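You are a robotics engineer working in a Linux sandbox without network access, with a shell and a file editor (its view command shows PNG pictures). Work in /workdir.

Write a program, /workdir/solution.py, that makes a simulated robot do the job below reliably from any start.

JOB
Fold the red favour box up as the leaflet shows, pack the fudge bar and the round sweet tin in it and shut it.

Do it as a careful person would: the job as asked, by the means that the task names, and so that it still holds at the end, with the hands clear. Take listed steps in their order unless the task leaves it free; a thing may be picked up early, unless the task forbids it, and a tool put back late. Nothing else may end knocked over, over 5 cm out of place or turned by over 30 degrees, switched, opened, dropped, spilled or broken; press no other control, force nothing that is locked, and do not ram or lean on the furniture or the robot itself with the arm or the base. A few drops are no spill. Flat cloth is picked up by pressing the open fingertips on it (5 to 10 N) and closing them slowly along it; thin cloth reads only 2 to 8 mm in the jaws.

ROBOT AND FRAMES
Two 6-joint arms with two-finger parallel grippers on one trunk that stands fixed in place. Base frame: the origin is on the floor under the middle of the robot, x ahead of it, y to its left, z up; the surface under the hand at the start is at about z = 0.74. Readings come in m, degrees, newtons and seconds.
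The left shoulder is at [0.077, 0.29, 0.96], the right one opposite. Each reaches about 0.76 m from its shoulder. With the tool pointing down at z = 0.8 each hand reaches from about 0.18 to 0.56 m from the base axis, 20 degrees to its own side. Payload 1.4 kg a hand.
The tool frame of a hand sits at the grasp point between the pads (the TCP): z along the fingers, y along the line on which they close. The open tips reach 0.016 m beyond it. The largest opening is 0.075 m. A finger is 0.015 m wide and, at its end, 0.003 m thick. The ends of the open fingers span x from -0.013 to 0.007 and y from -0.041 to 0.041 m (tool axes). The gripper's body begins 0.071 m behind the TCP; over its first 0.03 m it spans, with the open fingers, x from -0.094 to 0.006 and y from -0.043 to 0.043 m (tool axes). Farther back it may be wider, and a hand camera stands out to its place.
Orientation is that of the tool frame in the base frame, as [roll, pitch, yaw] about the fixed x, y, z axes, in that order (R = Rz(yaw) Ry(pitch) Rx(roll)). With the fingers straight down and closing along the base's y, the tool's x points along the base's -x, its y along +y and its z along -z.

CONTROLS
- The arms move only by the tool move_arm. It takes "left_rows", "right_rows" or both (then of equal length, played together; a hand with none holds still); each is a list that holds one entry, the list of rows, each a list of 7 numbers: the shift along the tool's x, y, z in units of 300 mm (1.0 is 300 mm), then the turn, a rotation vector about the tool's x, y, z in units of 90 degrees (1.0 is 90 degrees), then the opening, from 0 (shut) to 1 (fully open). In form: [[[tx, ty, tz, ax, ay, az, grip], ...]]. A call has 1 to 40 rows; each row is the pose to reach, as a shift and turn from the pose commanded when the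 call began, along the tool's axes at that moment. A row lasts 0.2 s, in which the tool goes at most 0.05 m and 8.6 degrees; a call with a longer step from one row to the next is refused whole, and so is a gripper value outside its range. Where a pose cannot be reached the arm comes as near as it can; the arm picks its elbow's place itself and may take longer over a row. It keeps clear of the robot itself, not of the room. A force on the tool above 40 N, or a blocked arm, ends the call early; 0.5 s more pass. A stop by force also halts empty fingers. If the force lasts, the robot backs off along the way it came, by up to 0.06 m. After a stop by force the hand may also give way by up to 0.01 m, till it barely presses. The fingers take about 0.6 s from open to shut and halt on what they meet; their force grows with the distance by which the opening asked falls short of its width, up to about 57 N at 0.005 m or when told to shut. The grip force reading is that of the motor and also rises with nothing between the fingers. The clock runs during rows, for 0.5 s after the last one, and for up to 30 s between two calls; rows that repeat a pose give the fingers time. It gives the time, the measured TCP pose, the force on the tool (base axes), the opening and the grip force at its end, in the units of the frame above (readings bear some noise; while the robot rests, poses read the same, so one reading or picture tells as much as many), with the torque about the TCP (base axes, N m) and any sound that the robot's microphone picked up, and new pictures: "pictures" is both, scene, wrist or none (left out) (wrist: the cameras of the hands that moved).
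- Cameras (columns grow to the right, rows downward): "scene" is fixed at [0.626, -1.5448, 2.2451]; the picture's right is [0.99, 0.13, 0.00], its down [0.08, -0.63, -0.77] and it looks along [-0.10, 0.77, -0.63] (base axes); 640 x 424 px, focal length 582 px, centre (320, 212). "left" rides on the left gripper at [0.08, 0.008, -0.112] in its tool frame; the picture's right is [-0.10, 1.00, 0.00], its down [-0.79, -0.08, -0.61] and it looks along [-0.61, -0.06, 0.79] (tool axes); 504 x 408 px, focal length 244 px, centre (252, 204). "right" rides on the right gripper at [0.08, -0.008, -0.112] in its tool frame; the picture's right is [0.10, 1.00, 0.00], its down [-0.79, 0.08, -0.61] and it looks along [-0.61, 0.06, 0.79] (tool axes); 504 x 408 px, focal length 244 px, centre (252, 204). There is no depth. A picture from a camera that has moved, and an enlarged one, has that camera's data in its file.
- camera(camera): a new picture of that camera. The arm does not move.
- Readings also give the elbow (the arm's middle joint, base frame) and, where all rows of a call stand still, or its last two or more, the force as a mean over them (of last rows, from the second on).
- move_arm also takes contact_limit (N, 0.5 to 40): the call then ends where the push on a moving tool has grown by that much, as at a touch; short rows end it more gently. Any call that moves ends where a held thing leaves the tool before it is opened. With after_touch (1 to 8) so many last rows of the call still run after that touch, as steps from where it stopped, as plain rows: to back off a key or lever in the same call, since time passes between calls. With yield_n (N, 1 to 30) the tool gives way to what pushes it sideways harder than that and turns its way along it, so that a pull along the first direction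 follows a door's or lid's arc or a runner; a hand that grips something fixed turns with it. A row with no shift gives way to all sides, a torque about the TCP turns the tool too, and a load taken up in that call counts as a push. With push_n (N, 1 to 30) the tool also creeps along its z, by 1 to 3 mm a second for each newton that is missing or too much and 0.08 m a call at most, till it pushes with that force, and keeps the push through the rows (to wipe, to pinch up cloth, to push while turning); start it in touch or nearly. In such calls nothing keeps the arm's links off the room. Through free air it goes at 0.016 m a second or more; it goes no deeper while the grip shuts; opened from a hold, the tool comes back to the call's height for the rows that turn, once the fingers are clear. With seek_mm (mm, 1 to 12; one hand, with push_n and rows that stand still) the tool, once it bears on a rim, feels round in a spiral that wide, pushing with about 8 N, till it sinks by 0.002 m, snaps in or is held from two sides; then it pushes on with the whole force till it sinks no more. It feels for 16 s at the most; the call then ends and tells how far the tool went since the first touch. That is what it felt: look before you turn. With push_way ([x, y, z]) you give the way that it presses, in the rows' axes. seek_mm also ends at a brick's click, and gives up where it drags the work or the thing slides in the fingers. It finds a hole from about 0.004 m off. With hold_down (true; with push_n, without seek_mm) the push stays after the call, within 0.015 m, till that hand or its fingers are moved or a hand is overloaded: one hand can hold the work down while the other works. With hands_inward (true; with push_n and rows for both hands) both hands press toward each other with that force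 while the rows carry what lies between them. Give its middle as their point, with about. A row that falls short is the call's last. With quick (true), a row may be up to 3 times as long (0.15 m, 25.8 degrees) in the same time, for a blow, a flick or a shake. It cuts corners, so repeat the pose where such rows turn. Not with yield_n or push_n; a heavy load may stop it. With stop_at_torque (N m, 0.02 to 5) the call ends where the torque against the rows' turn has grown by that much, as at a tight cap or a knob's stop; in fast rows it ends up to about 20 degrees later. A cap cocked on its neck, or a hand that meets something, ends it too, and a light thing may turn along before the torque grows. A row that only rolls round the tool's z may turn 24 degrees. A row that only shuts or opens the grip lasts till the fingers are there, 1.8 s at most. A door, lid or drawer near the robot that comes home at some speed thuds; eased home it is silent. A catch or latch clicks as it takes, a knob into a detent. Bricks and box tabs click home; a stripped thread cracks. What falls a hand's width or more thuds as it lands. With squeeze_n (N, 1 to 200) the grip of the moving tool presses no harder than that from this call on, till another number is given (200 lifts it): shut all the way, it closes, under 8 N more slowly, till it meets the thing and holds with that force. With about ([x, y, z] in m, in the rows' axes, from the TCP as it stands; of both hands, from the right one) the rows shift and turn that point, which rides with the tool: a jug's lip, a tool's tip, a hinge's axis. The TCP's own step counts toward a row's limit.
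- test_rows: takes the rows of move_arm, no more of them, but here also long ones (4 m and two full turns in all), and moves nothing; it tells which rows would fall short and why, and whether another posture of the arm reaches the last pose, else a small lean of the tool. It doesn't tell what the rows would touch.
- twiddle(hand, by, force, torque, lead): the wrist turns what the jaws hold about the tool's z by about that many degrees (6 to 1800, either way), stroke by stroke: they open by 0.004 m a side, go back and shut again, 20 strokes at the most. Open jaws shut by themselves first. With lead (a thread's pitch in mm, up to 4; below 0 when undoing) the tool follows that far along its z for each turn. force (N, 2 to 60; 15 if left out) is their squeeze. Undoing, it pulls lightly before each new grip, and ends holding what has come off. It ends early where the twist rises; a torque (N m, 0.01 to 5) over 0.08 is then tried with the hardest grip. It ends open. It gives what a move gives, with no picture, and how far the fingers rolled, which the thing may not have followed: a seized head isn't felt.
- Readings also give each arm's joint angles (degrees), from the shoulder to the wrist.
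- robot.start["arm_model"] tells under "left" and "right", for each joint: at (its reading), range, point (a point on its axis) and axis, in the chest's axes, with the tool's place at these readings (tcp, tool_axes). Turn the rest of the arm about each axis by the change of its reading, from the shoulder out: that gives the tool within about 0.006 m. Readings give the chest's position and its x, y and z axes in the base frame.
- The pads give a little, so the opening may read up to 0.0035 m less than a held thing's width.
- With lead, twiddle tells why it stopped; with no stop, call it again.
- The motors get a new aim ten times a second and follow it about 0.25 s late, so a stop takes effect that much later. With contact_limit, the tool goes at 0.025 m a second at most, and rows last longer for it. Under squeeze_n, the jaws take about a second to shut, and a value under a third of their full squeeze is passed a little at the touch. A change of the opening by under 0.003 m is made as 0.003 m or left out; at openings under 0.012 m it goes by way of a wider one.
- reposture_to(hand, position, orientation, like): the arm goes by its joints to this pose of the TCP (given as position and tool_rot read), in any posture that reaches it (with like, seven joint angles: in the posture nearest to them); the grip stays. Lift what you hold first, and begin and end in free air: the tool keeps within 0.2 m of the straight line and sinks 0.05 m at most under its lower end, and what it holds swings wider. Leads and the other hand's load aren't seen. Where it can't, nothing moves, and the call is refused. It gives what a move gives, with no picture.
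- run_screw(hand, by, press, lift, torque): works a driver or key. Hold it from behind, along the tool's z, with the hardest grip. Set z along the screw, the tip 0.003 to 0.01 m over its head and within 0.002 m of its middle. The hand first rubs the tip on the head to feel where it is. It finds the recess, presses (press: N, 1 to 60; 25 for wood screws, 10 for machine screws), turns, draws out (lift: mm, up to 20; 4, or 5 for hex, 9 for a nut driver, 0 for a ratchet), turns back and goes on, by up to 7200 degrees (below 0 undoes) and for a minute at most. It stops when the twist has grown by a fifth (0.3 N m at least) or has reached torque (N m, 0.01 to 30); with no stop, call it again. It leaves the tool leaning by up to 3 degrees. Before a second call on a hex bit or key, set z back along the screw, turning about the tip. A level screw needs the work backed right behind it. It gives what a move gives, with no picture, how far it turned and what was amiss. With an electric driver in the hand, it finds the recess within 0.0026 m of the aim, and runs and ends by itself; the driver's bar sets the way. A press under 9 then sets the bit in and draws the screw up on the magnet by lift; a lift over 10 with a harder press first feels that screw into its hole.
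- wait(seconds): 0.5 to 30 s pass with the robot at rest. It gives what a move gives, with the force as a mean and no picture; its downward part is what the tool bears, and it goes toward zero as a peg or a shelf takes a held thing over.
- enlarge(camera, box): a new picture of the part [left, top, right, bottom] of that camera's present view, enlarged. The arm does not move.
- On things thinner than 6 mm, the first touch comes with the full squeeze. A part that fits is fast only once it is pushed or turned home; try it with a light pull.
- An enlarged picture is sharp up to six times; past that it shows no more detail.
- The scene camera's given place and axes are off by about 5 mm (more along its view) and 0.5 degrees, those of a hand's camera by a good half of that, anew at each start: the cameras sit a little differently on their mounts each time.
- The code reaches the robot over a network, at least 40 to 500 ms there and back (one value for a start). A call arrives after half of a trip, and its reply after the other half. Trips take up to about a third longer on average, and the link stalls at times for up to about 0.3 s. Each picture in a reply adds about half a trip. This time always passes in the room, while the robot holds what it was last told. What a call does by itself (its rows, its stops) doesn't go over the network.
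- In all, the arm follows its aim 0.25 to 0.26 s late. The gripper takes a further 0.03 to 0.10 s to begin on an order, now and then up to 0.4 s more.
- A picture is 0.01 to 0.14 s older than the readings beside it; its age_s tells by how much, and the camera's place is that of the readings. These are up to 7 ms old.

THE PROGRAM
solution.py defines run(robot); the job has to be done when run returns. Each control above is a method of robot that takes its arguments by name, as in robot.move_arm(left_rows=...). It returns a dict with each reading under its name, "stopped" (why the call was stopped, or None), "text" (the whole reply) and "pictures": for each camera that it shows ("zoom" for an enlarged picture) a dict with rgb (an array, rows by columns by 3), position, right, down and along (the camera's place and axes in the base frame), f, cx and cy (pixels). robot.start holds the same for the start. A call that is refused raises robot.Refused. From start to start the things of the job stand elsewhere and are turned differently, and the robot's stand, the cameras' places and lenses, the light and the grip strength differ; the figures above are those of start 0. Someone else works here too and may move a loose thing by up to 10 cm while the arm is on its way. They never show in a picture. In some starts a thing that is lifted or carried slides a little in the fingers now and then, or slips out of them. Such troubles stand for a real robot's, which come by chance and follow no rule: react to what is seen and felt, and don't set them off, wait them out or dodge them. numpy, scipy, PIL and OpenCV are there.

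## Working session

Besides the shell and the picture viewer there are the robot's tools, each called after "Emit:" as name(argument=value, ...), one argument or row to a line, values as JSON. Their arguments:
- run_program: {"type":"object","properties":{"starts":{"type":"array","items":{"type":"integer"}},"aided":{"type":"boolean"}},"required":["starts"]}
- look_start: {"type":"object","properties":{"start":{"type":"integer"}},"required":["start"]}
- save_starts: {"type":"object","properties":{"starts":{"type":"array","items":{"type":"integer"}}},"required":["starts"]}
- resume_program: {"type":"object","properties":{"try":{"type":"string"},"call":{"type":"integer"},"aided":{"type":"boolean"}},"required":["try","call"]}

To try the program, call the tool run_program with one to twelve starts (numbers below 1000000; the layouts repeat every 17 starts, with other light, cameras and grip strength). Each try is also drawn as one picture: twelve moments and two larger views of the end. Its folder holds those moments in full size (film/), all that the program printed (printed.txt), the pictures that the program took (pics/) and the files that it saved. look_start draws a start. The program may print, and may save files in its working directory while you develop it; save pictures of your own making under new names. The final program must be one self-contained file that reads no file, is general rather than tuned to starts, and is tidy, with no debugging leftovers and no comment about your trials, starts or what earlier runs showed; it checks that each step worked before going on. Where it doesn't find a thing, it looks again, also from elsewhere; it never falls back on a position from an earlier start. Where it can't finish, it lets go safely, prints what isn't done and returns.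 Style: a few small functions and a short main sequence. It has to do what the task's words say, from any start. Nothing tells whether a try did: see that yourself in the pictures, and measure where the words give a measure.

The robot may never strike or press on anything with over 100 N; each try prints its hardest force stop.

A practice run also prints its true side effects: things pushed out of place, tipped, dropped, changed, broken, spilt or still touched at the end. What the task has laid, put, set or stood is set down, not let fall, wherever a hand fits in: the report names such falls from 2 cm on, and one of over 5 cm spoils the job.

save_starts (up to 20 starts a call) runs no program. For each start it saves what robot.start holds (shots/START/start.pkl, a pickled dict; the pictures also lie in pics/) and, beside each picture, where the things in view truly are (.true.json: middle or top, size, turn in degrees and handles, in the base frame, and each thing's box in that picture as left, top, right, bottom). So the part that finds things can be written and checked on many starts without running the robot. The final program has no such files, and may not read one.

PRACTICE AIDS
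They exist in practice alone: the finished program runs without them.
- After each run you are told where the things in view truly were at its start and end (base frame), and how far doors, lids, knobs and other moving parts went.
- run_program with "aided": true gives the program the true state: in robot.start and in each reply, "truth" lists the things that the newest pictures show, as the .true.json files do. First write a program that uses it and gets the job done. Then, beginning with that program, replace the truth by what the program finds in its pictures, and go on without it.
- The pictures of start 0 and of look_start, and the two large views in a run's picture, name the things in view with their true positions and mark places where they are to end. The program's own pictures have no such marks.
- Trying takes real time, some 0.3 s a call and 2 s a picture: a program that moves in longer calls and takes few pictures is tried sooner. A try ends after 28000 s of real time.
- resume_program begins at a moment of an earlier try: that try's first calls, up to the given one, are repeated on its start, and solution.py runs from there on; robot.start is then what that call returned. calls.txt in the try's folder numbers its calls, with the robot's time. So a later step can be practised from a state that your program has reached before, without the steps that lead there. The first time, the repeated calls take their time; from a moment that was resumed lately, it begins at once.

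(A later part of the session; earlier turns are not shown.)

Emit:
run_program(
  starts=[34,35,36,38,39,41,42,43,44,46,47,50],
  aided=true,
)

```text
start 34: the program ran to its end; ended at 749 s after 442 calls; force stops 0; side effects: favour front is still touched; picture: runs/077_start34/film.png
truly, at the start (base frame, m): red favour box middle [0.265, 0.124, 0.741], turned -60.0 degrees; fudge bar middle [0.551, -0.088, 0.758], turned -94.0 degrees; red favour box inside top [0.269, 0.126, 0.743], turned -60.0 degrees; round sweet tin middle [0.655, -0.102, 0.759], turned -98.0 degrees; red favour box back wall middle [0.351, 0.174, 0.741], turned to -0.0 degrees (shut 90.0, open 0.0); water jug middle [0.46, -0.7, 0.865], turned 135.0 degrees; red favour box front wall middle [0.18, 0.074, 0.741], turned to 0.0 degrees (shut 90.0, open 0.0); red favour box right outer wall middle [0.336, 0.002, 0.741], turned to 0.0 degrees (shut 90.0, open 0.0); red favour box right back ear middle [0.418, 0.057, 0.741], turned to 0.0 degrees (shut 90.0, open 0.0); red favour box left outer wall middle [0.194, 0.246, 0.741], turned to 0.0 degrees (shut 90.0, open 0.0); red favour box left back ear middle [0.282, 0.29, 0.741], turned to 0.0 degrees (shut 90.0, open 0.0); red favour box lid middle [0.435, 0.223, 0.741], turned to 0.0 degrees (shut 90.0, open 0.0); red favour box right wall top middle [0.354, -0.029, 0.741], turned to 0.0 degrees (shut 90.0, open 0.0); red favour box left wall top middle [0.176, 0.277, 0.741], turned to 0.0 degrees (shut 90.0, open 0.0); red favour box right front ear middle [0.249, -0.042, 0.741], turned to -0.0 degrees (shut 90.0, open 0.0); red favour box left front ear middle [0.113, 0.191, 0.741], turned to -0.0 degrees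 (shut 90.0, open 0.0)
truly, at the end (base frame, m): red favour box middle [0.367, 0.141, 0.741], turned -86.0 degrees; fudge bar middle [0.551, -0.088, 0.758], turned -94.0 degrees; red favour box inside top [0.371, 0.141, 0.743], turned -86.0 degrees; round sweet tin middle [0.655, -0.102, 0.759], turned -98.0 degrees; red favour box left front ear middle [0.322, 0.251, 0.774], turned to 74.8 degrees (shut 90.0, open 0.0); red favour box front wall middle [0.3, 0.136, 0.774], turned to 88.1 degrees (shut 90.0, open 0.0); red favour box right front ear middle [0.335, 0.022, 0.774], turned to 66.3 degrees (shut 90.0, open 0.0); red favour box right back ear middle [0.433, 0.03, 0.783], turned to 69.6 degrees (shut 90.0, open 0.0); red favour box right inner wall middle [0.379, -0.03, 0.789], turned to 60.4 degrees (shut 90.0, open 0.0); red favour box right outer wall middle [0.377, 0.001, 0.747], turned to 10.0 degrees (shut 90.0, open 0.0); red favour box left outer wall middle [0.358, 0.282, 0.742], turned to 0.5 degrees (shut 90.0, open 0.0); red favour box right wall top middle [0.379, -0.034, 0.755], turned to 31.4 degrees (shut 90.0, open 0.0); red favour box left back ear middle [0.418, 0.261, 0.782], turned to 66.5 degrees (shut 90.0, open 0.0); red favour box left wall top middle [0.356, 0.317, 0.742], turned to 1.2 degrees (shut 90.0, open 0.0); red favour box right lid wing middle [0.509, 0.029, 0.854], turned to -1.2 degrees (shut 90.0, open 0.0); red favour box back wall middle [0.45, 0.146, 0.77], turned to 59.8 degrees (shut 90.0, open 0.0)
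truly, parts that move: red favour box back wall turns from 90 (shut) to 0 (open) degrees: -0 at the start, -0 to 120.8 on the way, 59.8 at the end; red favour box front wall turns from 90 (shut) to 0 (open) degrees: 0 at the start, 0 to 136.6 on the way, 88.1 at the end; red favour box right outer wall turns from 90 (shut) to 0 (open) degrees: 0 at the start, -0.1 to 90.1 on the way, 10 at the end; red favour box right back ear turns from 90 (shut) to 0 (open) degrees: 0 at the start, 0 to 93 on the way, 69.6 at the end; red favour box left outer wall turns from 90 (shut) to 0 (open) degrees: 0 at the start, 0 to 4.8 on the way, 0.5 at the end; red favour box left back ear turns from 90 (shut) to 0 (open) degrees: 0 at the start, 0 to 86.6 on the way, 66.5 at the end; red favour box lid turns from 90 (shut) to 0 (open) degrees: 0 at the start, -1.4 to 7.7 on the way, -0.7 at the end; red favour box right wall top turns from 90 (shut) to 0 (open) degrees: 0 at the start, -0.1 to 72.2 on the way, 31.4 at the end

start 35: the program ran to its end; ended at 1126 s after 592 calls; force stops 1, the hardest at 40 N; side effects: none; picture: runs/077_start35/film.png
truly, at the start (base frame, m): red favour box middle [0.318, 0.222, 0.741], turned -29.0 degrees; fudge bar middle [0.715, -0.004, 0.758], turned 43.0 degrees; red favour box inside top [0.32, 0.226, 0.743], turned -29.0 degrees; round sweet tin middle [0.649, 0.078, 0.759], turned 39.0 degrees; red favour box back wall middle [0.367, 0.309, 0.741], turned to -0.0 degrees (shut 90.0, open 0.0); red favour box lid middle [0.415, 0.394, 0.741], turned to -0.0 degrees (shut 90.0, open 0.0); red favour box left lid wing middle [0.31, 0.454, 0.741], turned to 0.0 degrees (shut 90.0, open 0.0); red favour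 box left back ear middle [0.249, 0.374, 0.741], turned to 0.0 degrees (shut 90.0, open 0.0); red favour box tuck flap middle [0.461, 0.475, 0.741], turned to -0.0 degrees (shut 90.0, open 0.0); red favour box right lid wing middle [0.521, 0.335, 0.741], turned to 0.0 degrees (shut 90.0, open 0.0); red favour box right back ear middle [0.484, 0.241, 0.741], turned to 0.0 degrees (shut 90.0, open 0.0); red favour box left outer wall middle [0.195, 0.291, 0.741], turned to 0.0 degrees (shut 90.0, open 0.0); red favour box left wall top middle [0.164, 0.309, 0.741], turned to 0.0 degrees (shut 90.0, open 0.0); red favour box right outer wall middle [0.441, 0.153, 0.741], turned to 0.0 degrees (shut 90.0, open 0.0); red favour box left inner wall middle [0.133, 0.326, 0.741], turned to 0.0 degrees (shut 90.0, open 0.0); red favour box front wall middle [0.27, 0.136, 0.741], turned to 0.0 degrees (shut 90.0, open 0.0)
truly, at the end (base frame, m): red favour box left wall top middle [0.304, 0.211, 0.806], turned to 92.9 degrees (shut 90.0, open 0.0); red favour box left lid wing middle [0.309, 0.204, 0.78], turned to 89.1 degrees (shut 90.0, open 0.0); red favour box left outer wall middle [0.302, 0.213, 0.774], turned to 89.6 degrees (shut 90.0, open 0.0); red favour box left inner wall middle [0.306, 0.208, 0.774], turned to 86.5 degrees (shut 90.0, open 0.0); red favour box lid middle [0.372, 0.131, 0.804], turned to 90.9 degrees (shut 90.0, open 0.0); red favour box back wall middle [0.422, 0.173, 0.774], turned to 91.2 degrees (shut 90.0, open 0.0); red favour box right wall top middle [0.44, 0.05, 0.807], turned to 85.5 degrees (shut 90.0, open 0.0); red favour box right lid wing middle [0.435, 0.056, 0.78], turned to 89.1 degrees (shut 90.0, open 0.0); red favour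 box front wall middle [0.321, 0.087, 0.774], turned to 89.2 degrees (shut 90.0, open 0.0); red favour box right outer wall middle [0.443, 0.048, 0.774], turned to 89.6 degrees (shut 90.0, open 0.0); red favour box right inner wall middle [0.438, 0.053, 0.775], turned to 93.9 degrees (shut 90.0, open 0.0)
truly, parts that move: red favour box back wall turns from 90 (shut) to 0 (open) degrees: -0 at the start, -0.1 to 122.4 on the way, 91.2 at the end; red favour box lid turns from 90 (shut) to 0 (open) degrees: -0 at the start, -2.1 to 90.9 on the way, 90.9 at the end; red favour box left lid wing turns from 90 (shut) to 0 (open) degrees: 0 at the start, -1.5 to 89.1 on the way, 89.1 at the end; red favour box left back ear turns from 90 (shut) to 0 (open) degrees: 0 at the start, 0 to 89.6 on the way, 89.6 at the end; red favour box tuck flap turns from 90 (shut) to 0 (open) degrees: -0 at the start, -0 to 101.3 on the way, 88.8 at the end; red favour box right lid wing turns from 90 (shut) to 0 (open) degrees: 0 at the start, -1.3 to 89.1 on the way, 89.1 at the end; red favour box right back ear turns from 90 (shut) to 0 (open) degrees: 0 at the start, 0 to 90 on the way, 89.6 at the end; red favour box left outer wall turns from 90 (shut) to 0 (open) degrees: 0 at the start, -0.1 to 90 on the way, 89.6 at the end

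start 36: the program ran to its end; ended at 1126 s after 512 calls; force stops 0; side effects: none; picture: runs/077_start36/film.png
truly, at the start (base frame, m): red favour box middle [0.269, 0.249, 0.741], turned -28.0 degrees; fudge bar middle [0.633, 0.028, 0.758], turned 137.0 degrees; red favour box inside top [0.271, 0.252, 0.743], turned -28.0 degrees; round sweet tin middle [0.556, -0.043, 0.759], turned 133.0 degrees; red favour box back wall middle [0.316, 0.336, 0.741], turned to -0.0 degrees (shut 90.0, open 0.0); red favour box front wall middle [0.222, 0.162, 0.741], turned to 0.0 degrees (shut 90.0, open 0.0); red favour box left outer wall middle [0.145, 0.316, 0.741], turned to 0.0 degrees (shut 90.0, open 0.0); red favour box left back ear middle [0.197, 0.399, 0.741], turned to 0.0 degrees (shut 90.0, open 0.0); red favour box right outer wall middle [0.393, 0.181, 0.741], turned to 0.0 degrees (shut 90.0, open 0.0); red favour box right back ear middle [0.434, 0.27, 0.741], turned to 0.0 degrees (shut 90.0, open 0.0); red favour box lid middle [0.363, 0.421, 0.741], turned to 0.0 degrees (shut 90.0, open 0.0); red favour box left front ear middle [0.104, 0.227, 0.741], turned to -0.0 degrees (shut 90.0, open 0.0); red favour box right wall top middle [0.424, 0.164, 0.741], turned to 0.0 degrees (shut 90.0, open 0.0); red favour box right front ear middle [0.341, 0.098, 0.741], turned to -0.0 degrees (shut 90.0, open 0.0); red favour box left lid wing middle [0.257, 0.48, 0.741], turned to 0.0 degrees (shut 90.0, open 0.0); red favour box right lid wing middle [0.47, 0.365, 0.741], turned to 0.0 degrees (shut 90.0, open 0.0)
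truly, at the end (base frame, m): red favour box middle [0.394, 0.155, 0.741], turned -63.0 degrees; fudge bar middle [0.424, 0.13, 0.752], turned -153.0 degrees; red favour box inside top [0.398, 0.157, 0.743], turned -63.0 degrees; round sweet tin middle [0.379, 0.187, 0.753], turned 149.0 degrees; red favour box tuck flap middle [0.443, 0.179, 0.96], turned to 38.0 degrees (shut 90.0, open 0.0); red favour box lid middle [0.456, 0.186, 0.871], turned to -1.4 degrees (shut 90.0, open 0.0); red favour box right lid wing middle [0.48, 0.086, 0.874], turned to 82.1 degrees (shut 90.0, open 0.0); red favour box left lid wing middle [0.39, 0.264, 0.874], turned to 85.4 degrees (shut 90.0, open 0.0); red favour box right wall top middle [0.441, 0.061, 0.806], turned to 91.8 degrees (shut 90.0, open 0.0); red favour box left wall top middle [0.347, 0.249, 0.806], turned to 93.0 degrees (shut 90.0, open 0.0); red favour box back wall middle [0.454, 0.185, 0.774], turned to 89.3 degrees (shut 90.0, open 0.0); red favour box front wall middle [0.335, 0.125, 0.774], turned to 90.4 degrees (shut 90.0, open 0.0); red favour box right inner wall middle [0.44, 0.064, 0.774], turned to 87.6 degrees (shut 90.0, open 0.0); red favour box left inner wall middle [0.349, 0.245, 0.774], turned to 86.4 degrees (shut 90.0, open 0.0); red favour box left back ear middle [0.38, 0.265, 0.773], turned to 89.6 degrees (shut 90.0, open 0.0); red favour box right outer wall middle [0.443, 0.058, 0.774], turned to 89.6 degrees (shut 90.0, open 0.0)
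truly, parts that move: red favour box back wall turns from 90 (shut) to 0 (open) degrees: -0 at the start, -0 to 122.4 on the way, 89.3 at the end; red favour box front wall turns from 90 (shut) to 0 (open) degrees: 0 at the start, 0 to 135.8 on the way, 90.4 at the end; red favour box left outer wall turns from 90 (shut) to 0 (open) degrees: 0 at the start, -0.1 to 90.4 on the way, 89.6 at the end; red favour box left back ear turns from 90 (shut) to 0 (open) degrees: 0 at the start, 0 to 90 on the way, 89.6 at the end; red favour box right outer wall turns from 90 (shut) to 0 (open) degrees: 0 at the start, -0.1 to 90.4 on the way, 89.6 at the end; red favour box right back ear turns from 90 (shut) to 0 (open) degrees: 0 at the start, 0 to 170.4 on the way, 89.6 at the end; red favour box lid turns from 90 (shut) to 0 (open) degrees: 0 at the start, -1.5 to 7.9 on the way, -1.4 at the end; red favour box left front ear turns from 90 (shut) to 0 (open) degrees: -0 at the start, -1.8 to 90 on the way, 89.6 at the end

start 38: the program ran to its end; ended at 623 s after 339 calls; force stops 0; side effects: none; picture: runs/077_start38/film.png
truly, at the start (base frame, m): red favour box middle [0.262, 0.148, 0.741], turned -34.0 degrees; fudge bar middle [0.612, -0.092, 0.758], turned -109.0 degrees; red favour box inside top [0.265, 0.151, 0.743], turned -34.0 degrees; round sweet tin middle [0.708, -0.133, 0.759], turned -113.0 degrees; red favour box back wall middle [0.318, 0.23, 0.741], turned to -0.0 degrees (shut 90.0, open 0.0); red favour box right outer wall middle [0.379, 0.068, 0.741], turned to 0.0 degrees (shut 90.0, open 0.0); red favour box front wall middle [0.207, 0.066, 0.741], turned to 0.0 degrees (shut 90.0, open 0.0); red favour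 box right back ear middle [0.429, 0.153, 0.741], turned to 0.0 degrees (shut 90.0, open 0.0); red favour box right wall top middle [0.409, 0.048, 0.741], turned to 0.0 degrees (shut 90.0, open 0.0); water jug middle [0.53, -0.7, 0.865], turned 135.0 degrees; red favour box right front ear middle [0.319, -0.009, 0.741], turned to -0.0 degrees (shut 90.0, open 0.0); red favour box left outer wall middle [0.146, 0.227, 0.741], turned to 0.0 degrees (shut 90.0, open 0.0); red favour box right inner wall middle [0.438, 0.028, 0.741], turned to 0.0 degrees (shut 90.0, open 0.0); red favour box lid middle [0.373, 0.31, 0.741], turned to -0.0 degrees (shut 90.0, open 0.0); red favour box left back ear middle [0.206, 0.305, 0.741], turned to 0.0 degrees (shut 90.0, open 0.0); red favour box right lid wing middle [0.474, 0.243, 0.741], turned to 0.0 degrees (shut 90.0, open 0.0)
truly, at the end (base frame, m): red favour box middle [0.369, 0.177, 0.741], turned -85.0 degrees; fudge bar middle [0.612, -0.092, 0.758], turned -109.0 degrees; red favour box inside top [0.373, 0.178, 0.743], turned -85.0 degrees; round sweet tin middle [0.708, -0.133, 0.759], turned -113.0 degrees; red favour box left front ear middle [0.316, 0.282, 0.778], turned to 82.2 degrees (shut 90.0, open 0.0); red favour box right inner wall middle [0.383, 0.014, 0.793], turned to 54.5 degrees (shut 90.0, open 0.0); red favour box left lid wing middle [0.495, 0.31, 0.852], turned to -1.3 degrees (shut 90.0, open 0.0); red favour box left inner wall middle [0.35, 0.389, 0.743], turned to 0.9 degrees (shut 90.0, open 0.0); red favour box left back ear middle [0.417, 0.291, 0.784], turned to 81.3 degrees (shut 90.0, open 0.0); red favour box left wall top middle [0.353, 0.353, 0.742], turned to 0.9 degrees (shut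 90.0, open 0.0); red favour box left outer wall middle [0.356, 0.318, 0.742], turned to 0.2 degrees (shut 90.0, open 0.0); red favour box right wall top middle [0.384, 0.005, 0.76], turned to 41.9 degrees (shut 90.0, open 0.0); red favour box right front ear middle [0.334, 0.066, 0.778], turned to 84.8 degrees (shut 90.0, open 0.0); red favour box right outer wall middle [0.381, 0.038, 0.75], turned to 14.3 degrees (shut 90.0, open 0.0); red favour box front wall middle [0.296, 0.171, 0.773], turned to 78.2 degrees (shut 90.0, open 0.0); red favour box right back ear middle [0.436, 0.073, 0.784], turned to 81.0 degrees (shut 90.0, open 0.0)
truly, parts that move: red favour box back wall turns from 90 (shut) to 0 (open) degrees: -0 at the start, -0.1 to 122.6 on the way, 58.2 at the end; red favour box right outer wall turns from 90 (shut) to 0 (open) degrees: 0 at the start, -0.1 to 90 on the way, 14.3 at the end; red favour box front wall turns from 90 (shut) to 0 (open) degrees: 0 at the start, 0 to 134.9 on the way, 78.2 at the end; red favour box right back ear turns from 90 (shut) to 0 (open) degrees: 0 at the start, 0 to 99.7 on the way, 81 at the end; red favour box right wall top turns from 90 (shut) to 0 (open) degrees: 0 at the start, 0 to 97.9 on the way, 41.9 at the end; red favour box right front ear turns from 90 (shut) to 0 (open) degrees: -0 at the start, -1 to 90.1 on the way, 84.8 at the end; red favour box left outer wall turns from 90 (shut) to 0 (open) degrees: 0 at the start, 0 to 4.6 on the way, 0.2 at the end; red favour box right inner wall turns from 90 (shut) to 0 (open) degrees: 0 at the start, 0 to 110.9 on the way, 54.5 at the end

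start 39: the program ran to its end; ended at 894 s after 524 calls; force stops 0; side effects: none; picture: runs/077_start39/film.png
truly, at the start (base frame, m): red favour box middle [0.261, 0.248, 0.741], turned -32.0 degrees; fudge bar middle [0.459, -0.063, 0.758], turned -174.0 degrees; red favour box inside top [0.263, 0.252, 0.743], turned -32.0 degrees; round sweet tin middle [0.463, -0.168, 0.759], turned -178.0 degrees; red favour box back wall middle [0.313, 0.333, 0.741], turned to -0.0 degrees (shut 90.0, open 0.0); red favour box lid middle [0.364, 0.415, 0.741], turned to 0.0 degrees (shut 90.0, open 0.0); red favour box right back ear middle [0.427, 0.26, 0.741], turned to 0.0 degrees (shut 90.0, open 0.0); red favour box right lid wing middle [0.468, 0.352, 0.741], turned to 0.0 degrees (shut 90.0, open 0.0); red favour box right outer wall middle [0.381, 0.174, 0.741], turned to 0.0 degrees (shut 90.0, open 0.0); red favour box tuck flap middle [0.414, 0.495, 0.741], turned to -0.0 degrees (shut 90.0, open 0.0); red favour box left lid wing middle [0.262, 0.48, 0.741], turned to 0.0 degrees (shut 90.0, open 0.0); red favour box left back ear middle [0.198, 0.402, 0.741], turned to 0.0 degrees (shut 90.0, open 0.0); red favour box right wall top middle [0.411, 0.155, 0.741], turned to 0.0 degrees (shut 90.0, open 0.0); red favour box right inner wall middle [0.441, 0.136, 0.741], turned to 0.0 degrees (shut 90.0, open 0.0); red favour box left outer wall middle [0.141, 0.323, 0.741], turned to 0.0 degrees (shut 90.0, open 0.0); red favour box front wall middle [0.209, 0.164, 0.741], turned to 0.0 degrees (shut 90.0, open 0.0)
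truly, at the end (base frame, m): red favour box left wall top middle [0.315, 0.218, 0.806], turned to 92.5 degrees (shut 90.0, open 0.0); red favour box left outer wall middle [0.313, 0.221, 0.774], turned to 89.6 degrees (shut 90.0, open 0.0); red favour box left lid wing middle [0.32, 0.212, 0.78], turned to 89.1 degrees (shut 90.0, open 0.0); red favour box left inner wall middle [0.317, 0.215, 0.774], turned to 86.9 degrees (shut 90.0, open 0.0); red favour box lid middle [0.382, 0.137, 0.804], turned to 90.9 degrees (shut 90.0, open 0.0); sweets parts board middle [0.462, -0.114, 0.744], turned -178.0 degrees; red favour box back wall middle [0.433, 0.179, 0.774], turned to 91.2 degrees (shut 90.0, open 0.0); red favour box right wall top middle [0.449, 0.056, 0.806], turned to 92.9 degrees (shut 90.0, open 0.0); red favour box front wall middle [0.331, 0.094, 0.774], turned to 89.2 degrees (shut 90.0, open 0.0); red favour box right lid wing middle [0.444, 0.062, 0.78], turned to 89.1 degrees (shut 90.0, open 0.0); red favour box right outer wall middle [0.451, 0.053, 0.774], turned to 89.6 degrees (shut 90.0, open 0.0); red favour box right inner wall middle [0.447, 0.059, 0.774], turned to 86.5 degrees (shut 90.0, open 0.0); leaflet middle [0.556, 0.62, 0.873], turned -41.0 degrees
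truly, parts that move: red favour box back wall turns from 90 (shut) to 0 (open) degrees: -0 at the start, -0.1 to 122 on the way, 91.2 at the end; red favour box lid turns from 90 (shut) to 0 (open) degrees: 0 at the start, -2.3 to 90.9 on the way, 90.9 at the end; red favour box right back ear turns from 90 (shut) to 0 (open) degrees: 0 at the start, 0 to 108.2 on the way, 89.6 at the end; red favour box right lid wing turns from 90 (shut) to 0 (open) degrees: 0 at the start, -1.6 to 89.1 on the way, 89.1 at the end; red favour box right outer wall turns from 90 (shut) to 0 (open) degrees: 0 at the start, -0.1 to 90.4 on the way, 89.6 at the end; red favour box tuck flap turns from 90 (shut) to 0 (open) degrees: -0 at the start, -0.1 to 100.4 on the way, 88.8 at the end; red favour box left lid wing turns from 90 (shut) to 0 (open) degrees: 0 at the start, -1.5 to 89.1 on the way, 89.1 at the end; red favour box left back ear turns from 90 (shut) to 0 (open) degrees: 0 at the start, 0 to 90 on the way, 89.6 at the end

start 41: the program ran to its end; ended at 962 s after 518 calls; force stops 0; side effects: none; picture: runs/077_start41/film.png
truly, at the start (base frame, m): red favour box middle [0.28, 0.199, 0.741], turned -78.0 degrees; fudge bar middle [0.629, -0.1, 0.758], turned 38.0 degrees; red favour box inside top [0.284, 0.2, 0.743], turned -78.0 degrees; round sweet tin middle [0.571, -0.013, 0.759], turned 34.0 degrees; red favour box right inner wall middle [0.325, -0.008, 0.741], turned to 0.0 degrees (shut 90.0, open 0.0); red favour box back wall middle [0.377, 0.22, 0.741], turned to -0.0 degrees (shut 90.0, open 0.0); red favour box left outer wall middle [0.25, 0.337, 0.741], turned to 0.0 degrees (shut 90.0, open 0.0); red favour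 box left back ear middle [0.347, 0.352, 0.741], turned to 0.0 degrees (shut 90.0, open 0.0); red favour box right wall top middle [0.317, 0.027, 0.741], turned to 0.0 degrees (shut 90.0, open 0.0); red favour box left wall top middle [0.242, 0.372, 0.741], turned to 0.0 degrees (shut 90.0, open 0.0); red favour box front wall middle [0.183, 0.178, 0.741], turned to 0.0 degrees (shut 90.0, open 0.0); red favour box right outer wall middle [0.31, 0.062, 0.741], turned to 0.0 degrees (shut 90.0, open 0.0); red favour box left front ear middle [0.156, 0.31, 0.741], turned to -0.0 degrees (shut 90.0, open 0.0); red favour box left inner wall middle [0.235, 0.407, 0.741], turned to 0.0 degrees (shut 90.0, open 0.0); red favour box right front ear middle [0.213, 0.047, 0.741], turned to -0.0 degrees (shut 90.0, open 0.0); red favour box lid middle [0.472, 0.241, 0.741], turned to 0.0 degrees (shut 90.0, open 0.0)
truly, at the end (base frame, m): red favour box left wall top middle [0.338, 0.211, 0.806], turned to 92.9 degrees (shut 90.0, open 0.0); red favour box left outer wall middle [0.335, 0.214, 0.774], turned to 89.6 degrees (shut 90.0, open 0.0); red favour box left lid wing middle [0.342, 0.205, 0.78], turned to 89.1 degrees (shut 90.0, open 0.0); red favour box left inner wall middle [0.34, 0.208, 0.774], turned to 86.4 degrees (shut 90.0, open 0.0); red favour box lid middle [0.405, 0.131, 0.804], turned to 90.9 degrees (shut 90.0, open 0.0); red favour box back wall middle [0.456, 0.173, 0.774], turned to 91.2 degrees (shut 90.0, open 0.0); red favour box right wall top middle [0.473, 0.05, 0.806], turned to 92.3 degrees (shut 90.0, open 0.0); red favour box front wall middle [0.354, 0.088, 0.774], turned to 89.2 degrees (shut 90.0, open 0.0); red favour box tuck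 flap middle [0.356, 0.089, 0.773], turned to 88.8 degrees (shut 90.0, open 0.0); red favour box right lid wing middle [0.467, 0.056, 0.78], turned to 89.1 degrees (shut 90.0, open 0.0); red favour box right outer wall middle [0.475, 0.047, 0.774], turned to 89.6 degrees (shut 90.0, open 0.0); red favour box right inner wall middle [0.47, 0.053, 0.774], turned to 87.1 degrees (shut 90.0, open 0.0); leaflet middle [0.596, 0.551, 0.873], turned -47.0 degrees; sweets parts board middle [0.601, -0.06, 0.744], turned 34.0 degrees
truly, parts that move: red favour box right inner wall turns from 90 (shut) to 0 (open) degrees: 0 at the start, -0.1 to 110.5 on the way, 87.1 at the end; red favour box back wall turns from 90 (shut) to 0 (open) degrees: -0 at the start, -0.1 to 123.1 on the way, 91.2 at the end; red favour box left outer wall turns from 90 (shut) to 0 (open) degrees: 0 at the start, 0 to 90.1 on the way, 89.6 at the end; red favour box left back ear turns from 90 (shut) to 0 (open) degrees: 0 at the start, 0 to 89.7 on the way, 89.6 at the end; red favour box right wall top turns from 90 (shut) to 0 (open) degrees: 0 at the start, -0.2 to 98.6 on the way, 92.3 at the end; red favour box left wall top turns from 90 (shut) to 0 (open) degrees: 0 at the start, 0 to 98.1 on the way, 92.9 at the end; red favour box front wall turns from 90 (shut) to 0 (open) degrees: 0 at the start, 0 to 137.7 on the way, 89.2 at the end; red favour box right outer wall turns from 90 (shut) to 0 (open) degrees: 0 at the start, -0.1 to 90.4 on the way, 89.6 at the end

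start 42: the program ran to its end; ended at 965 s after 524 calls; force stops 1, the hardest at 42 N; side effects: none; picture: runs/077_start42/film.png
truly, at the start (base frame, m): red favour box middle [0.314, 0.192, 0.741], turned -7.0 degrees; fudge bar middle [0.491, -0.024, 0.758], turned -115.0 degrees; red favour box inside top [0.314, 0.196, 0.743], turned -7.0 degrees; round sweet tin middle [0.583, -0.075, 0.759], turned -119.0 degrees; red favour box back wall middle [0.326, 0.291, 0.741], turned to -0.0 degrees (shut 90.0, open 0.0); red favour box left back ear middle [0.191, 0.305, 0.741], turned to 0.0 degrees (shut 90.0, open 0.0); red favour box lid middle [0.337, 0.388, 0.741], turned to 0.0 degrees (shut 90.0, open 0.0); red favour box left outer wall middle [0.174, 0.209, 0.741], turned to 0.0 degrees (shut 90.0, open 0.0); red favour box right back ear middle [0.459, 0.274, 0.741], turned to 0.0 degrees (shut 90.0, open 0.0); red favour box left lid wing middle [0.217, 0.403, 0.741], turned to 0.0 degrees (shut 90.0, open 0.0); red favour box front wall middle [0.302, 0.094, 0.741], turned to 0.0 degrees (shut 90.0, open 0.0); red favour box right outer wall middle [0.454, 0.176, 0.741], turned to 0.0 degrees (shut 90.0, open 0.0); red favour box right lid wing middle [0.458, 0.375, 0.741], turned to 0.0 degrees (shut 90.0, open 0.0); red favour box left front ear middle [0.169, 0.111, 0.741], turned to -0.0 degrees (shut 90.0, open 0.0); red favour box right wall top middle [0.49, 0.172, 0.741], turned to 0.0 degrees (shut 90.0, open 0.0); water jug middle [0.46, -0.629, 0.865], turned 135.0 degrees
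truly, at the end (base frame, m): red favour box left wall top middle [0.294, 0.211, 0.806], turned to 92.0 degrees (shut 90.0, open 0.0); red favour box left lid wing middle [0.299, 0.205, 0.78], turned to 89.1 degrees (shut 90.0, open 0.0); red favour box left outer wall middle [0.292, 0.213, 0.774], turned to 89.6 degrees (shut 90.0, open 0.0); red favour box left inner wall middle [0.296, 0.208, 0.774], turned to 87.3 degrees (shut 90.0, open 0.0); red favour box lid middle [0.366, 0.135, 0.804], turned to 90.9 degrees (shut 90.0, open 0.0); red favour box back wall middle [0.414, 0.18, 0.774], turned to 91.2 degrees (shut 90.0, open 0.0); red favour box right wall top middle [0.438, 0.058, 0.807], turned to 85.3 degrees (shut 90.0, open 0.0); red favour box front wall middle [0.317, 0.089, 0.774], turned to 89.2 degrees (shut 90.0, open 0.0); red favour box tuck flap middle [0.319, 0.091, 0.773], turned to 88.8 degrees (shut 90.0, open 0.0); red favour box right lid wing middle [0.433, 0.063, 0.78], turned to 89.1 degrees (shut 90.0, open 0.0); red favour box right outer wall middle [0.44, 0.056, 0.774], turned to 89.6 degrees (shut 90.0, open 0.0); red favour box right inner wall middle [0.435, 0.061, 0.775], turned to 94.1 degrees (shut 90.0, open 0.0); sweets parts board middle [0.536, -0.049, 0.744], turned -119.0 degrees; leaflet middle [0.614, 0.572, 0.873], turned -51.0 degrees
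truly, parts that move: red favour box back wall turns from 90 (shut) to 0 (open) degrees: -0 at the start, -0 to 122.2 on the way, 91.2 at the end; red favour box left back ear turns from 90 (shut) to 0 (open) degrees: 0 at the start, 0 to 90 on the way, 89.6 at the end; red favour box lid turns from 90 (shut) to 0 (open) degrees: 0 at the start, -2.4 to 90.9 on the way, 90.9 at the end; red favour box left outer wall turns from 90 (shut) to 0 (open) degrees: 0 at the start, 0 to 90.4 on the way, 89.6 at the end; red favour box right back ear turns from 90 (shut) to 0 (open) degrees: 0 at the start, -2.3 to 124.7 on the way, 89.6 at the end; red favour box left lid wing turns from 90 (shut) to 0 (open) degrees: 0 at the start, -1.5 to 89.1 on the way, 89.1 at the end; red favour box front wall turns from 90 (shut) to 0 (open) degrees: 0 at the start, 0 to 135 on the way, 89.2 at the end; red favour box right outer wall turns from 90 (shut) to 0 (open) degrees: 0 at the start, -0.1 to 90.4 on the way, 89.6 at the end

start 43: the program ran to its end; ended at 951 s after 498 calls; force stops 1, the hardest at 40 N; side effects: none; picture: runs/077_start43/film.png
truly, at the start (base frame, m): red favour box middle [0.395, 0.23, 0.741], turned -80.0 degrees; fudge bar middle [0.452, -0.164, 0.758], turned -131.0 degrees; red favour box inside top [0.399, 0.23, 0.743], turned -80.0 degrees; round sweet tin middle [0.526, -0.239, 0.759], turned -135.0 degrees; shredded paper tuft middle [0.378, -0.616, 0.983], turned -60.0 degrees; shredded paper tuft middle [0.299, -0.661, 0.983], turned -60.0 degrees; red favour box front wall middle [0.298, 0.213, 0.741], turned to 0.0 degrees (shut 90.0, open 0.0); red favour box right front ear middle [0.322, 0.08,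 0.741], turned to -0.0 degrees (shut 90.0, open 0.0); left small pail handle middle [0.397, -0.658, 0.929], turned to -0.0 degrees (shut 0.0, open 266.0); small tin pail middle [0.362, -0.678, 0.925], turned -60.0 degrees; red favour box right outer wall middle [0.419, 0.091, 0.741], turned to 0.0 degrees (shut 90.0, open 0.0); shredded paper tuft middle [0.424, -0.695, 0.983], turned -60.0 degrees; red favour box right wall top middle [0.425, 0.055, 0.741], turned to 0.0 degrees (shut 90.0, open 0.0); shredded paper tuft middle [0.345, -0.741, 0.983], turned -60.0 degrees; red favour box right inner wall middle [0.431, 0.02, 0.741], turned to 0.0 degrees (shut 90.0, open 0.0); red favour box left front ear middle [0.276, 0.346, 0.741], turned to -0.0 degrees (shut 90.0, open 0.0)
truly, at the end (base frame, m): red favour box left wall top middle [0.323, 0.209, 0.806], turned to 92.9 degrees (shut 90.0, open 0.0); red favour box left outer wall middle [0.321, 0.212, 0.774], turned to 89.6 degrees (shut 90.0, open 0.0); red favour box left lid wing middle [0.327, 0.203, 0.78], turned to 89.1 degrees (shut 90.0, open 0.0); red favour box left inner wall middle [0.325, 0.206, 0.774], turned to 86.5 degrees (shut 90.0, open 0.0); red favour box lid middle [0.389, 0.127, 0.804], turned to 90.9 degrees (shut 90.0, open 0.0); red favour box back wall middle [0.44, 0.169, 0.774], turned to 91.2 degrees (shut 90.0, open 0.0); sweets parts board middle [0.487, -0.2, 0.744], turned -135.0 degrees; red favour box right wall top middle [0.455, 0.046, 0.806], turned to 92.5 degrees (shut 90.0, open 0.0); red favour box front wall middle [0.337, 0.085, 0.774], turned to 89.2 degrees (shut 90.0, open 0.0); red favour box tuck flap middle [0.339, 0.087, 0.773], turned to 88.8 degrees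 (shut 90.0, open 0.0); red favour box right lid wing middle [0.45, 0.052, 0.78], turned to 89.1 degrees (shut 90.0, open 0.0); red favour box right outer wall middle [0.457, 0.043, 0.774], turned to 89.6 degrees (shut 90.0, open 0.0); red favour box right inner wall middle [0.453, 0.049, 0.774], turned to 86.8 degrees (shut 90.0, open 0.0)
truly, parts that move: red favour box front wall turns from 90 (shut) to 0 (open) degrees: 0 at the start, 0 to 135.1 on the way, 89.2 at the end; red favour box right front ear turns from 90 (shut) to 0 (open) degrees: -0 at the start, -1.2 to 90.1 on the way, 89.6 at the end; left small pail handle turns from 0 (shut) to 266 (open) degrees: -0 at the start, -0 to -0 on the way, -0 at the end; red favour box right outer wall turns from 90 (shut) to 0 (open) degrees: 0 at the start, -0.1 to 90.4 on the way, 89.6 at the end; red favour box right wall top turns from 90 (shut) to 0 (open) degrees: 0 at the start, -0.1 to 94.1 on the way, 92.5 at the end; red favour box right inner wall turns from 90 (shut) to 0 (open) degrees: 0 at the start, 0 to 110.3 on the way, 86.8 at the end; red favour box left front ear turns from 90 (shut) to 0 (open) degrees: -0 at the start, -1.2 to 90 on the way, 89.6 at the end; red favour box left inner wall turns from 90 (shut) to 0 (open) degrees: 0 at the start, 0 to 108.2 on the way, 86.5 at the end

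start 44: the program ran to its end; ended at 1314 s after 552 calls; force stops 0; side effects: none; picture: runs/077_start44/film.png
truly, at the start (base frame, m): red favour box middle [0.265, 0.15, 0.741], turned -37.0 degrees; fudge bar middle [0.592, -0.046, 0.758], turned -151.0 degrees; red favour box inside top [0.267, 0.153, 0.743], turned -37.0 degrees; round sweet tin middle [0.637, -0.141, 0.759], turned -155.0 degrees; red favour box back wall middle [0.324, 0.229, 0.741], turned to -0.0 degrees (shut 90.0, open 0.0); red favour box front wall middle [0.205, 0.071, 0.741], turned to 0.0 degrees (shut 90.0, open 0.0); red favour box left outer wall middle [0.152, 0.234, 0.741], turned to 0.0 degrees (shut 90.0, open 0.0); red favour box right outer wall middle [0.377, 0.065, 0.741], turned to 0.0 degrees (shut 90.0, open 0.0); red favour box left back ear middle [0.215, 0.309, 0.741], turned to 0.0 degrees (shut 90.0, open 0.0); red favour box right back ear middle [0.431, 0.147, 0.741], turned to 0.0 degrees (shut 90.0, open 0.0); red favour box lid middle [0.383, 0.307, 0.741], turned to 0.0 degrees (shut 90.0, open 0.0); red favour box left wall top middle [0.123, 0.256, 0.741], turned to 0.0 degrees (shut 90.0, open 0.0); red favour box right wall top middle [0.406, 0.044, 0.741], turned to 0.0 degrees (shut 90.0, open 0.0); red favour box left front ear middle [0.098, 0.152, 0.741], turned to -0.0 degrees (shut 90.0, open 0.0); red favour box right front ear middle [0.314, -0.009, 0.741], turned to -0.0 degrees (shut 90.0, open 0.0); red favour box left lid wing middle [0.286, 0.381, 0.741], turned to 0.0 degrees (shut 90.0, open 0.0)
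truly, at the end (base frame, m): red favour box left wall top middle [0.328, 0.21, 0.806], turned to 92.4 degrees (shut 90.0, open 0.0); red favour box left outer wall middle [0.326, 0.213, 0.774], turned to 89.6 degrees (shut 90.0, open 0.0); red favour box left lid wing middle [0.333, 0.204, 0.78], turned to 89.1 degrees (shut 90.0, open 0.0); red favour box left inner wall middle [0.331, 0.208, 0.774], turned to 87.0 degrees (shut 90.0, open 0.0); red favour box lid middle [0.398, 0.132, 0.804], turned to 90.9 degrees (shut 90.0, open 0.0); red favour box back wall middle [0.447, 0.175, 0.774], turned to 91.2 degrees (shut 90.0, open 0.0); red favour box right wall top middle [0.468, 0.053, 0.806], turned to 92.1 degrees (shut 90.0, open 0.0); red favour box front wall middle [0.348, 0.087, 0.774], turned to 89.2 degrees (shut 90.0, open 0.0); red favour box right lid wing middle [0.462, 0.059, 0.78], turned to 89.1 degrees (shut 90.0, open 0.0); red favour box right outer wall middle [0.47, 0.051, 0.774], turned to 89.6 degrees (shut 90.0, open 0.0); red favour box right inner wall middle [0.465, 0.056, 0.774], turned to 87.3 degrees (shut 90.0, open 0.0); leaflet middle [0.591, 0.467, 0.873], turned -40.0 degrees; sweets parts board middle [0.614, -0.091, 0.744], turned -155.0 degrees
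truly, parts that move: red favour box back wall turns from 90 (shut) to 0 (open) degrees: -0 at the start, -0.1 to 121.4 on the way, 91.2 at the end; red favour box front wall turns from 90 (shut) to 0 (open) degrees: 0 at the start, 0 to 136.8 on the way, 89.2 at the end; red favour box left outer wall turns from 90 (shut) to 0 (open) degrees: 0 at the start, 0 to 90.4 on the way, 89.6 at the end; red favour box right outer wall turns from 90 (shut) to 0 (open) degrees: 0 at the start, -0.1 to 90.4 on the way, 89.6 at the end; red favour box left back ear turns from 90 (shut) to 0 (open) degrees: 0 at the start, 0 to 90 on the way, 89.6 at the end; red favour box right back ear turns from 90 (shut) to 0 (open) degrees: 0 at the start, 0 to 90.1 on the way, 89.6 at the end; red favour box lid turns from 90 (shut) to 0 (open) degrees: 0 at the start, -1.4 to 90.9 on the way, 90.9 at the end; red favour box left wall top turns from 90 (shut) to 0 (open) degrees: 0 at the start, 0 to 94.1 on the way, 92.4 at the end

start 46: the program ran to its end; ended at 920 s after 525 calls; force stops 0; side effects: none; picture: runs/077_start46/film.png
truly, at the start (base frame, m): red favour box middle [0.444, 0.228, 0.741], turned -76.0 degrees; fudge bar middle [0.495, -0.188, 0.758], turned 148.0 degrees; red favour box inside top [0.447, 0.229, 0.743], turned -76.0 degrees; round sweet tin middle [0.434, -0.274, 0.759], turned 144.0 degrees; shredded paper tuft middle [0.378, -0.616, 0.983], turned -60.0 degrees; red favour box front wall middle [0.348, 0.204, 0.741], turned to 0.0 degrees (shut 90.0, open 0.0); left small pail handle middle [0.397, -0.658, 0.929], turned to -0.0 degrees (shut 0.0, open 266.0); small tin pail middle [0.362, -0.678, 0.925], turned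 -60.0 degrees; red favour box right front ear middle [0.381, 0.073, 0.741], turned to -0.0 degrees (shut 90.0, open 0.0); red favour box left front ear middle [0.316, 0.335, 0.741], turned to -0.0 degrees (shut 90.0, open 0.0); red favour box right outer wall middle [0.477, 0.091, 0.741], turned to 0.0 degrees (shut 90.0, open 0.0); red favour box left outer wall middle [0.41, 0.365, 0.741], turned to 0.0 degrees (shut 90.0, open 0.0); red favour box right wall top middle [0.486, 0.056, 0.741], turned to 0.0 degrees (shut 90.0, open 0.0); red favour box back wall middle [0.54, 0.251, 0.741], turned to -0.0 degrees (shut 90.0, open 0.0); red favour box left wall top middle [0.401, 0.399, 0.741], turned to 0.0 degrees (shut 90.0, open 0.0); red favour box right inner wall middle [0.494, 0.022, 0.741], turned to 0.0 degrees (shut 90.0, open 0.0)
truly, at the end (base frame, m): red favour box left wall top middle [0.329, 0.219, 0.806], turned to 92.4 degrees (shut 90.0, open 0.0); red favour box left outer wall middle [0.327, 0.221, 0.774], turned to 89.6 degrees (shut 90.0, open 0.0); red favour box left lid wing middle [0.334, 0.212, 0.78], turned to 89.1 degrees (shut 90.0, open 0.0); red favour box left inner wall middle [0.331, 0.216, 0.774], turned to 87.0 degrees (shut 90.0, open 0.0); red favour box lid middle [0.398, 0.139, 0.804], turned to 90.9 degrees (shut 90.0, open 0.0); sweets parts board middle [0.466, -0.229, 0.744], turned 144.0 degrees; red favour box back wall middle [0.447, 0.182, 0.774], turned to 91.2 degrees (shut 90.0, open 0.0); red favour box right wall top middle [0.466, 0.059, 0.807], turned to 86.2 degrees (shut 90.0, open 0.0); red favour box front wall middle [0.347, 0.095, 0.774], turned to 89.2 degrees (shut 90.0, open 0.0); red favour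 box tuck flap middle [0.349, 0.097, 0.773], turned to 88.8 degrees (shut 90.0, open 0.0); red favour box right lid wing middle [0.461, 0.065, 0.78], turned to 89.1 degrees (shut 90.0, open 0.0); red favour box right outer wall middle [0.468, 0.057, 0.774], turned to 89.6 degrees (shut 90.0, open 0.0); red favour box right inner wall middle [0.464, 0.062, 0.775], turned to 93.1 degrees (shut 90.0, open 0.0)
truly, parts that move: red favour box front wall turns from 90 (shut) to 0 (open) degrees: 0 at the start, 0 to 135 on the way, 89.2 at the end; left small pail handle turns from 0 (shut) to 266 (open) degrees: -0 at the start, -0 to -0 on the way, -0 at the end; red favour box right front ear turns from 90 (shut) to 0 (open) degrees: -0 at the start, -1 to 90.1 on the way, 89.6 at the end; red favour box left front ear turns from 90 (shut) to 0 (open) degrees: -0 at the start, -1 to 89.9 on the way, 89.6 at the end; red favour box right outer wall turns from 90 (shut) to 0 (open) degrees: 0 at the start, -0.1 to 90.4 on the way, 89.6 at the end; red favour box left outer wall turns from 90 (shut) to 0 (open) degrees: 0 at the start, 0 to 90.3 on the way, 89.6 at the end; red favour box right wall top turns from 90 (shut) to 0 (open) degrees: 0 at the start, 0 to 98.3 on the way, 86.2 at the end; red favour box back wall turns from 90 (shut) to 0 (open) degrees: -0 at the start, -0.1 to 122.6 on the way, 91.2 at the end

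start 47: the program ran to its end; ended at 1161 s after 600 calls; force stops 1, the hardest at 40 N; side effects: none; picture: runs/077_start47/film.png
truly, at the start (base frame, m): red favour box middle [0.354, 0.257, 0.741], turned -62.0 degrees; fudge bar middle [0.577, -0.054, 0.758], turned -26.0 degrees; red favour box inside top [0.358, 0.259, 0.743], turned -62.0 degrees; round sweet tin middle [0.629, 0.037, 0.759], turned -30.0 degrees; red favour box left outer wall middle [0.288, 0.382, 0.741], turned to 0.0 degrees (shut 90.0, open 0.0); red favour box front wall middle [0.267, 0.211, 0.741], turned to 0.0 degrees (shut 90.0, open 0.0); red favour box left wall top middle [0.271, 0.413, 0.741], turned to 0.0 degrees (shut 90.0, open 0.0); red favour box left front ear middle [0.204, 0.33, 0.741], turned to -0.0 degrees (shut 90.0, open 0.0); red favour box back wall middle [0.442, 0.304, 0.741], turned to -0.0 degrees (shut 90.0, open 0.0); red favour box left back ear middle [0.377, 0.422, 0.741], turned to 0.0 degrees (shut 90.0, open 0.0); red favour box left inner wall middle [0.254, 0.444, 0.741], turned to 0.0 degrees (shut 90.0, open 0.0); red favour box right outer wall middle [0.421, 0.133, 0.741], turned to 0.0 degrees (shut 90.0, open 0.0); red favour box lid middle [0.527, 0.35, 0.741], turned to 0.0 degrees (shut 90.0, open 0.0); red favour box left lid wing middle [0.471, 0.458, 0.741], turned to 0.0 degrees (shut 90.0, open 0.0); red favour box right front ear middle [0.332, 0.092, 0.741], turned to -0.0 degrees (shut 90.0, open 0.0); red favour box right back ear middle [0.504, 0.185, 0.741], turned to 0.0 degrees (shut 90.0, open 0.0)
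truly, at the end (base frame, m): red favour box left wall top middle [0.333, 0.212, 0.807], turned to 86.3 degrees (shut 90.0, open 0.0); red favour box left outer wall middle [0.331, 0.214, 0.774], turned to 89.6 degrees (shut 90.0, open 0.0); red favour box left lid wing middle [0.338, 0.205, 0.78], turned to 89.1 degrees (shut 90.0, open 0.0); red favour box left inner wall middle [0.336, 0.209, 0.775], turned to 93.1 degrees (shut 90.0, open 0.0); red favour box lid middle [0.4, 0.13, 0.804], turned to 90.9 degrees (shut 90.0, open 0.0); red favour box back wall middle [0.451, 0.172, 0.774], turned to 91.2 degrees (shut 90.0, open 0.0); red favour box right wall top middle [0.467, 0.049, 0.807], turned to 85.9 degrees (shut 90.0, open 0.0); red favour box front wall middle [0.348, 0.088, 0.774], turned to 89.2 degrees (shut 90.0, open 0.0); red favour box tuck flap middle [0.351, 0.09, 0.773], turned to 88.8 degrees (shut 90.0, open 0.0); red favour box right lid wing middle [0.462, 0.055, 0.78], turned to 89.1 degrees (shut 90.0, open 0.0); red favour box right outer wall middle [0.469, 0.046, 0.774], turned to 89.6 degrees (shut 90.0, open 0.0); red favour box right inner wall middle [0.464, 0.052, 0.775], turned to 93.5 degrees (shut 90.0, open 0.0); sweets parts board middle [0.608, -0.04, 0.744], turned -34.0 degrees
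truly, parts that move: red favour box left outer wall turns from 90 (shut) to 0 (open) degrees: 0 at the start, -0.5 to 90.4 on the way, 89.6 at the end; red favour box front wall turns from 90 (shut) to 0 (open) degrees: 0 at the start, 0 to 144.3 on the way, 89.2 at the end; red favour box left wall top turns from 90 (shut) to 0 (open) degrees: 0 at the start, 0 to 97.9 on the way, 86.3 at the end; red favour box left front ear turns from 90 (shut) to 0 (open) degrees: -0 at the start, -17.4 to 90 on the way, 89.6 at the end; red favour box back wall turns from 90 (shut) to 0 (open) degrees: -0 at the start, -11.5 to 122.1 on the way, 91.2 at the end; red favour box left back ear turns from 90 (shut) to 0 (open) degrees: 0 at the start, 0 to 90 on the way, 89.6 at the end; red favour box left inner wall turns from 90 (shut) to 0 (open) degrees: 0 at the start, 0 to 110.6 on the way, 93.1 at the end; red favour box right outer wall turns from 90 (shut) to 0 (open) degrees: 0 at the start, -0.8 to 90.4 on the way, 89.6 at the end

start 50: the program ran to its end; ended at 1048 s after 534 calls; force stops 1, the hardest at 40 N; side effects: none; picture: runs/077_start50/film.png
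truly, at the start (base frame, m): red favour box middle [0.415, 0.213, 0.741], turned -58.0 degrees; fudge bar middle [0.499, -0.256, 0.758], turned -5.0 degrees; red favour box inside top [0.419, 0.215, 0.743], turned -58.0 degrees; round sweet tin middle [0.515, -0.152, 0.759], turned -9.0 degrees; shredded paper tuft middle [0.378, -0.616, 0.983], turned -60.0 degrees; left small pail handle middle [0.397, -0.658, 0.929], turned to -0.0 degrees (shut 0.0, open 266.0); small tin pail middle [0.362, -0.678, 0.925], turned -60.0 degrees; red favour box front wall middle [0.331, 0.161, 0.741], turned to 0.0 degrees (shut 90.0, open 0.0); red favour box right front ear middle [0.403, 0.047, 0.741], turned to -0.0 degrees (shut 90.0, open 0.0); red favour box right outer wall middle [0.489, 0.093, 0.741], turned to 0.0 degrees (shut 90.0, open 0.0); red favour box left front ear middle [0.261, 0.277, 0.741], turned to -0.0 degrees (shut 90.0, open 0.0); red favour box back wall middle [0.5, 0.265, 0.741], turned to -0.0 degrees (shut 90.0, open 0.0); red favour box left outer wall middle [0.341, 0.333, 0.741], turned to 0.0 degrees (shut 90.0, open 0.0); red favour box right wall top middle [0.508, 0.062, 0.741], turned to 0.0 degrees (shut 90.0, open 0.0); red favour box right back ear middle [0.569, 0.149, 0.741], turned to 0.0 degrees (shut 90.0, open 0.0); red favour box left wall top middle [0.323, 0.364, 0.741], turned to 0.0 degrees (shut 90.0, open 0.0)
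truly, at the end (base frame, m): red favour box left wall top middle [0.329, 0.208, 0.806], turned to 92.9 degrees (shut 90.0, open 0.0); red favour box left outer wall middle [0.327, 0.211, 0.774], turned to 89.6 degrees (shut 90.0, open 0.0); red favour box left lid wing middle [0.334, 0.202, 0.78], turned to 89.1 degrees (shut 90.0, open 0.0); red favour box left inner wall middle [0.332, 0.205, 0.774], turned to 86.5 degrees (shut 90.0, open 0.0); red favour box lid middle [0.397, 0.128, 0.804], turned to 91.0 degrees (shut 90.0, open 0.0); red favour box back wall middle [0.447, 0.17, 0.774], turned to 91.0 degrees (shut 90.0, open 0.0); red favour box right wall top middle [0.464, 0.047, 0.807], turned to 85.6 degrees (shut 90.0, open 0.0); sweets parts board middle [0.506, -0.206, 0.744], turned -9.0 degrees; red favour box front wall middle [0.345, 0.085, 0.774], turned to 89.2 degrees (shut 90.0, open 0.0); red favour box right lid wing middle [0.459, 0.053, 0.78], turned to 89.1 degrees (shut 90.0, open 0.0); red favour box right outer wall middle [0.466, 0.044, 0.774], turned to 89.6 degrees (shut 90.0, open 0.0); red favour box right inner wall middle [0.462, 0.049, 0.775], turned to 93.7 degrees (shut 90.0, open 0.0)
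truly, parts that move: left small pail handle turns from 0 (shut) to 266 (open) degrees: -0 at the start, -0 to -0 on the way, -0 at the end; red favour box front wall turns from 90 (shut) to 0 (open) degrees: 0 at the start, 0 to 136.4 on the way, 89.2 at the end; red favour box right front ear turns from 90 (shut) to 0 (open) degrees: -0 at the start, -2.6 to 90 on the way, 89.6 at the end; red favour box right outer wall turns from 90 (shut) to 0 (open) degrees: 0 at the start, -0.1 to 90.4 on the way, 89.6 at the end; red favour box left front ear turns from 90 (shut) to 0 (open) degrees: -0 at the start, -2.6 to 89.8 on the way, 89.6 at the end; red favour box back wall turns from 90 (shut) to 0 (open) degrees: -0 at the start, -0.1 to 121.4 on the way, 91 at the end; red favour box left outer wall turns from 90 (shut) to 0 (open) degrees: 0 at the start, 0 to 90.3 on the way, 89.6 at the end; red favour box right wall top turns from 90 (shut) to 0 (open) degrees: 0 at the start, 0 to 87.7 on the way, 85.6 at the end
```

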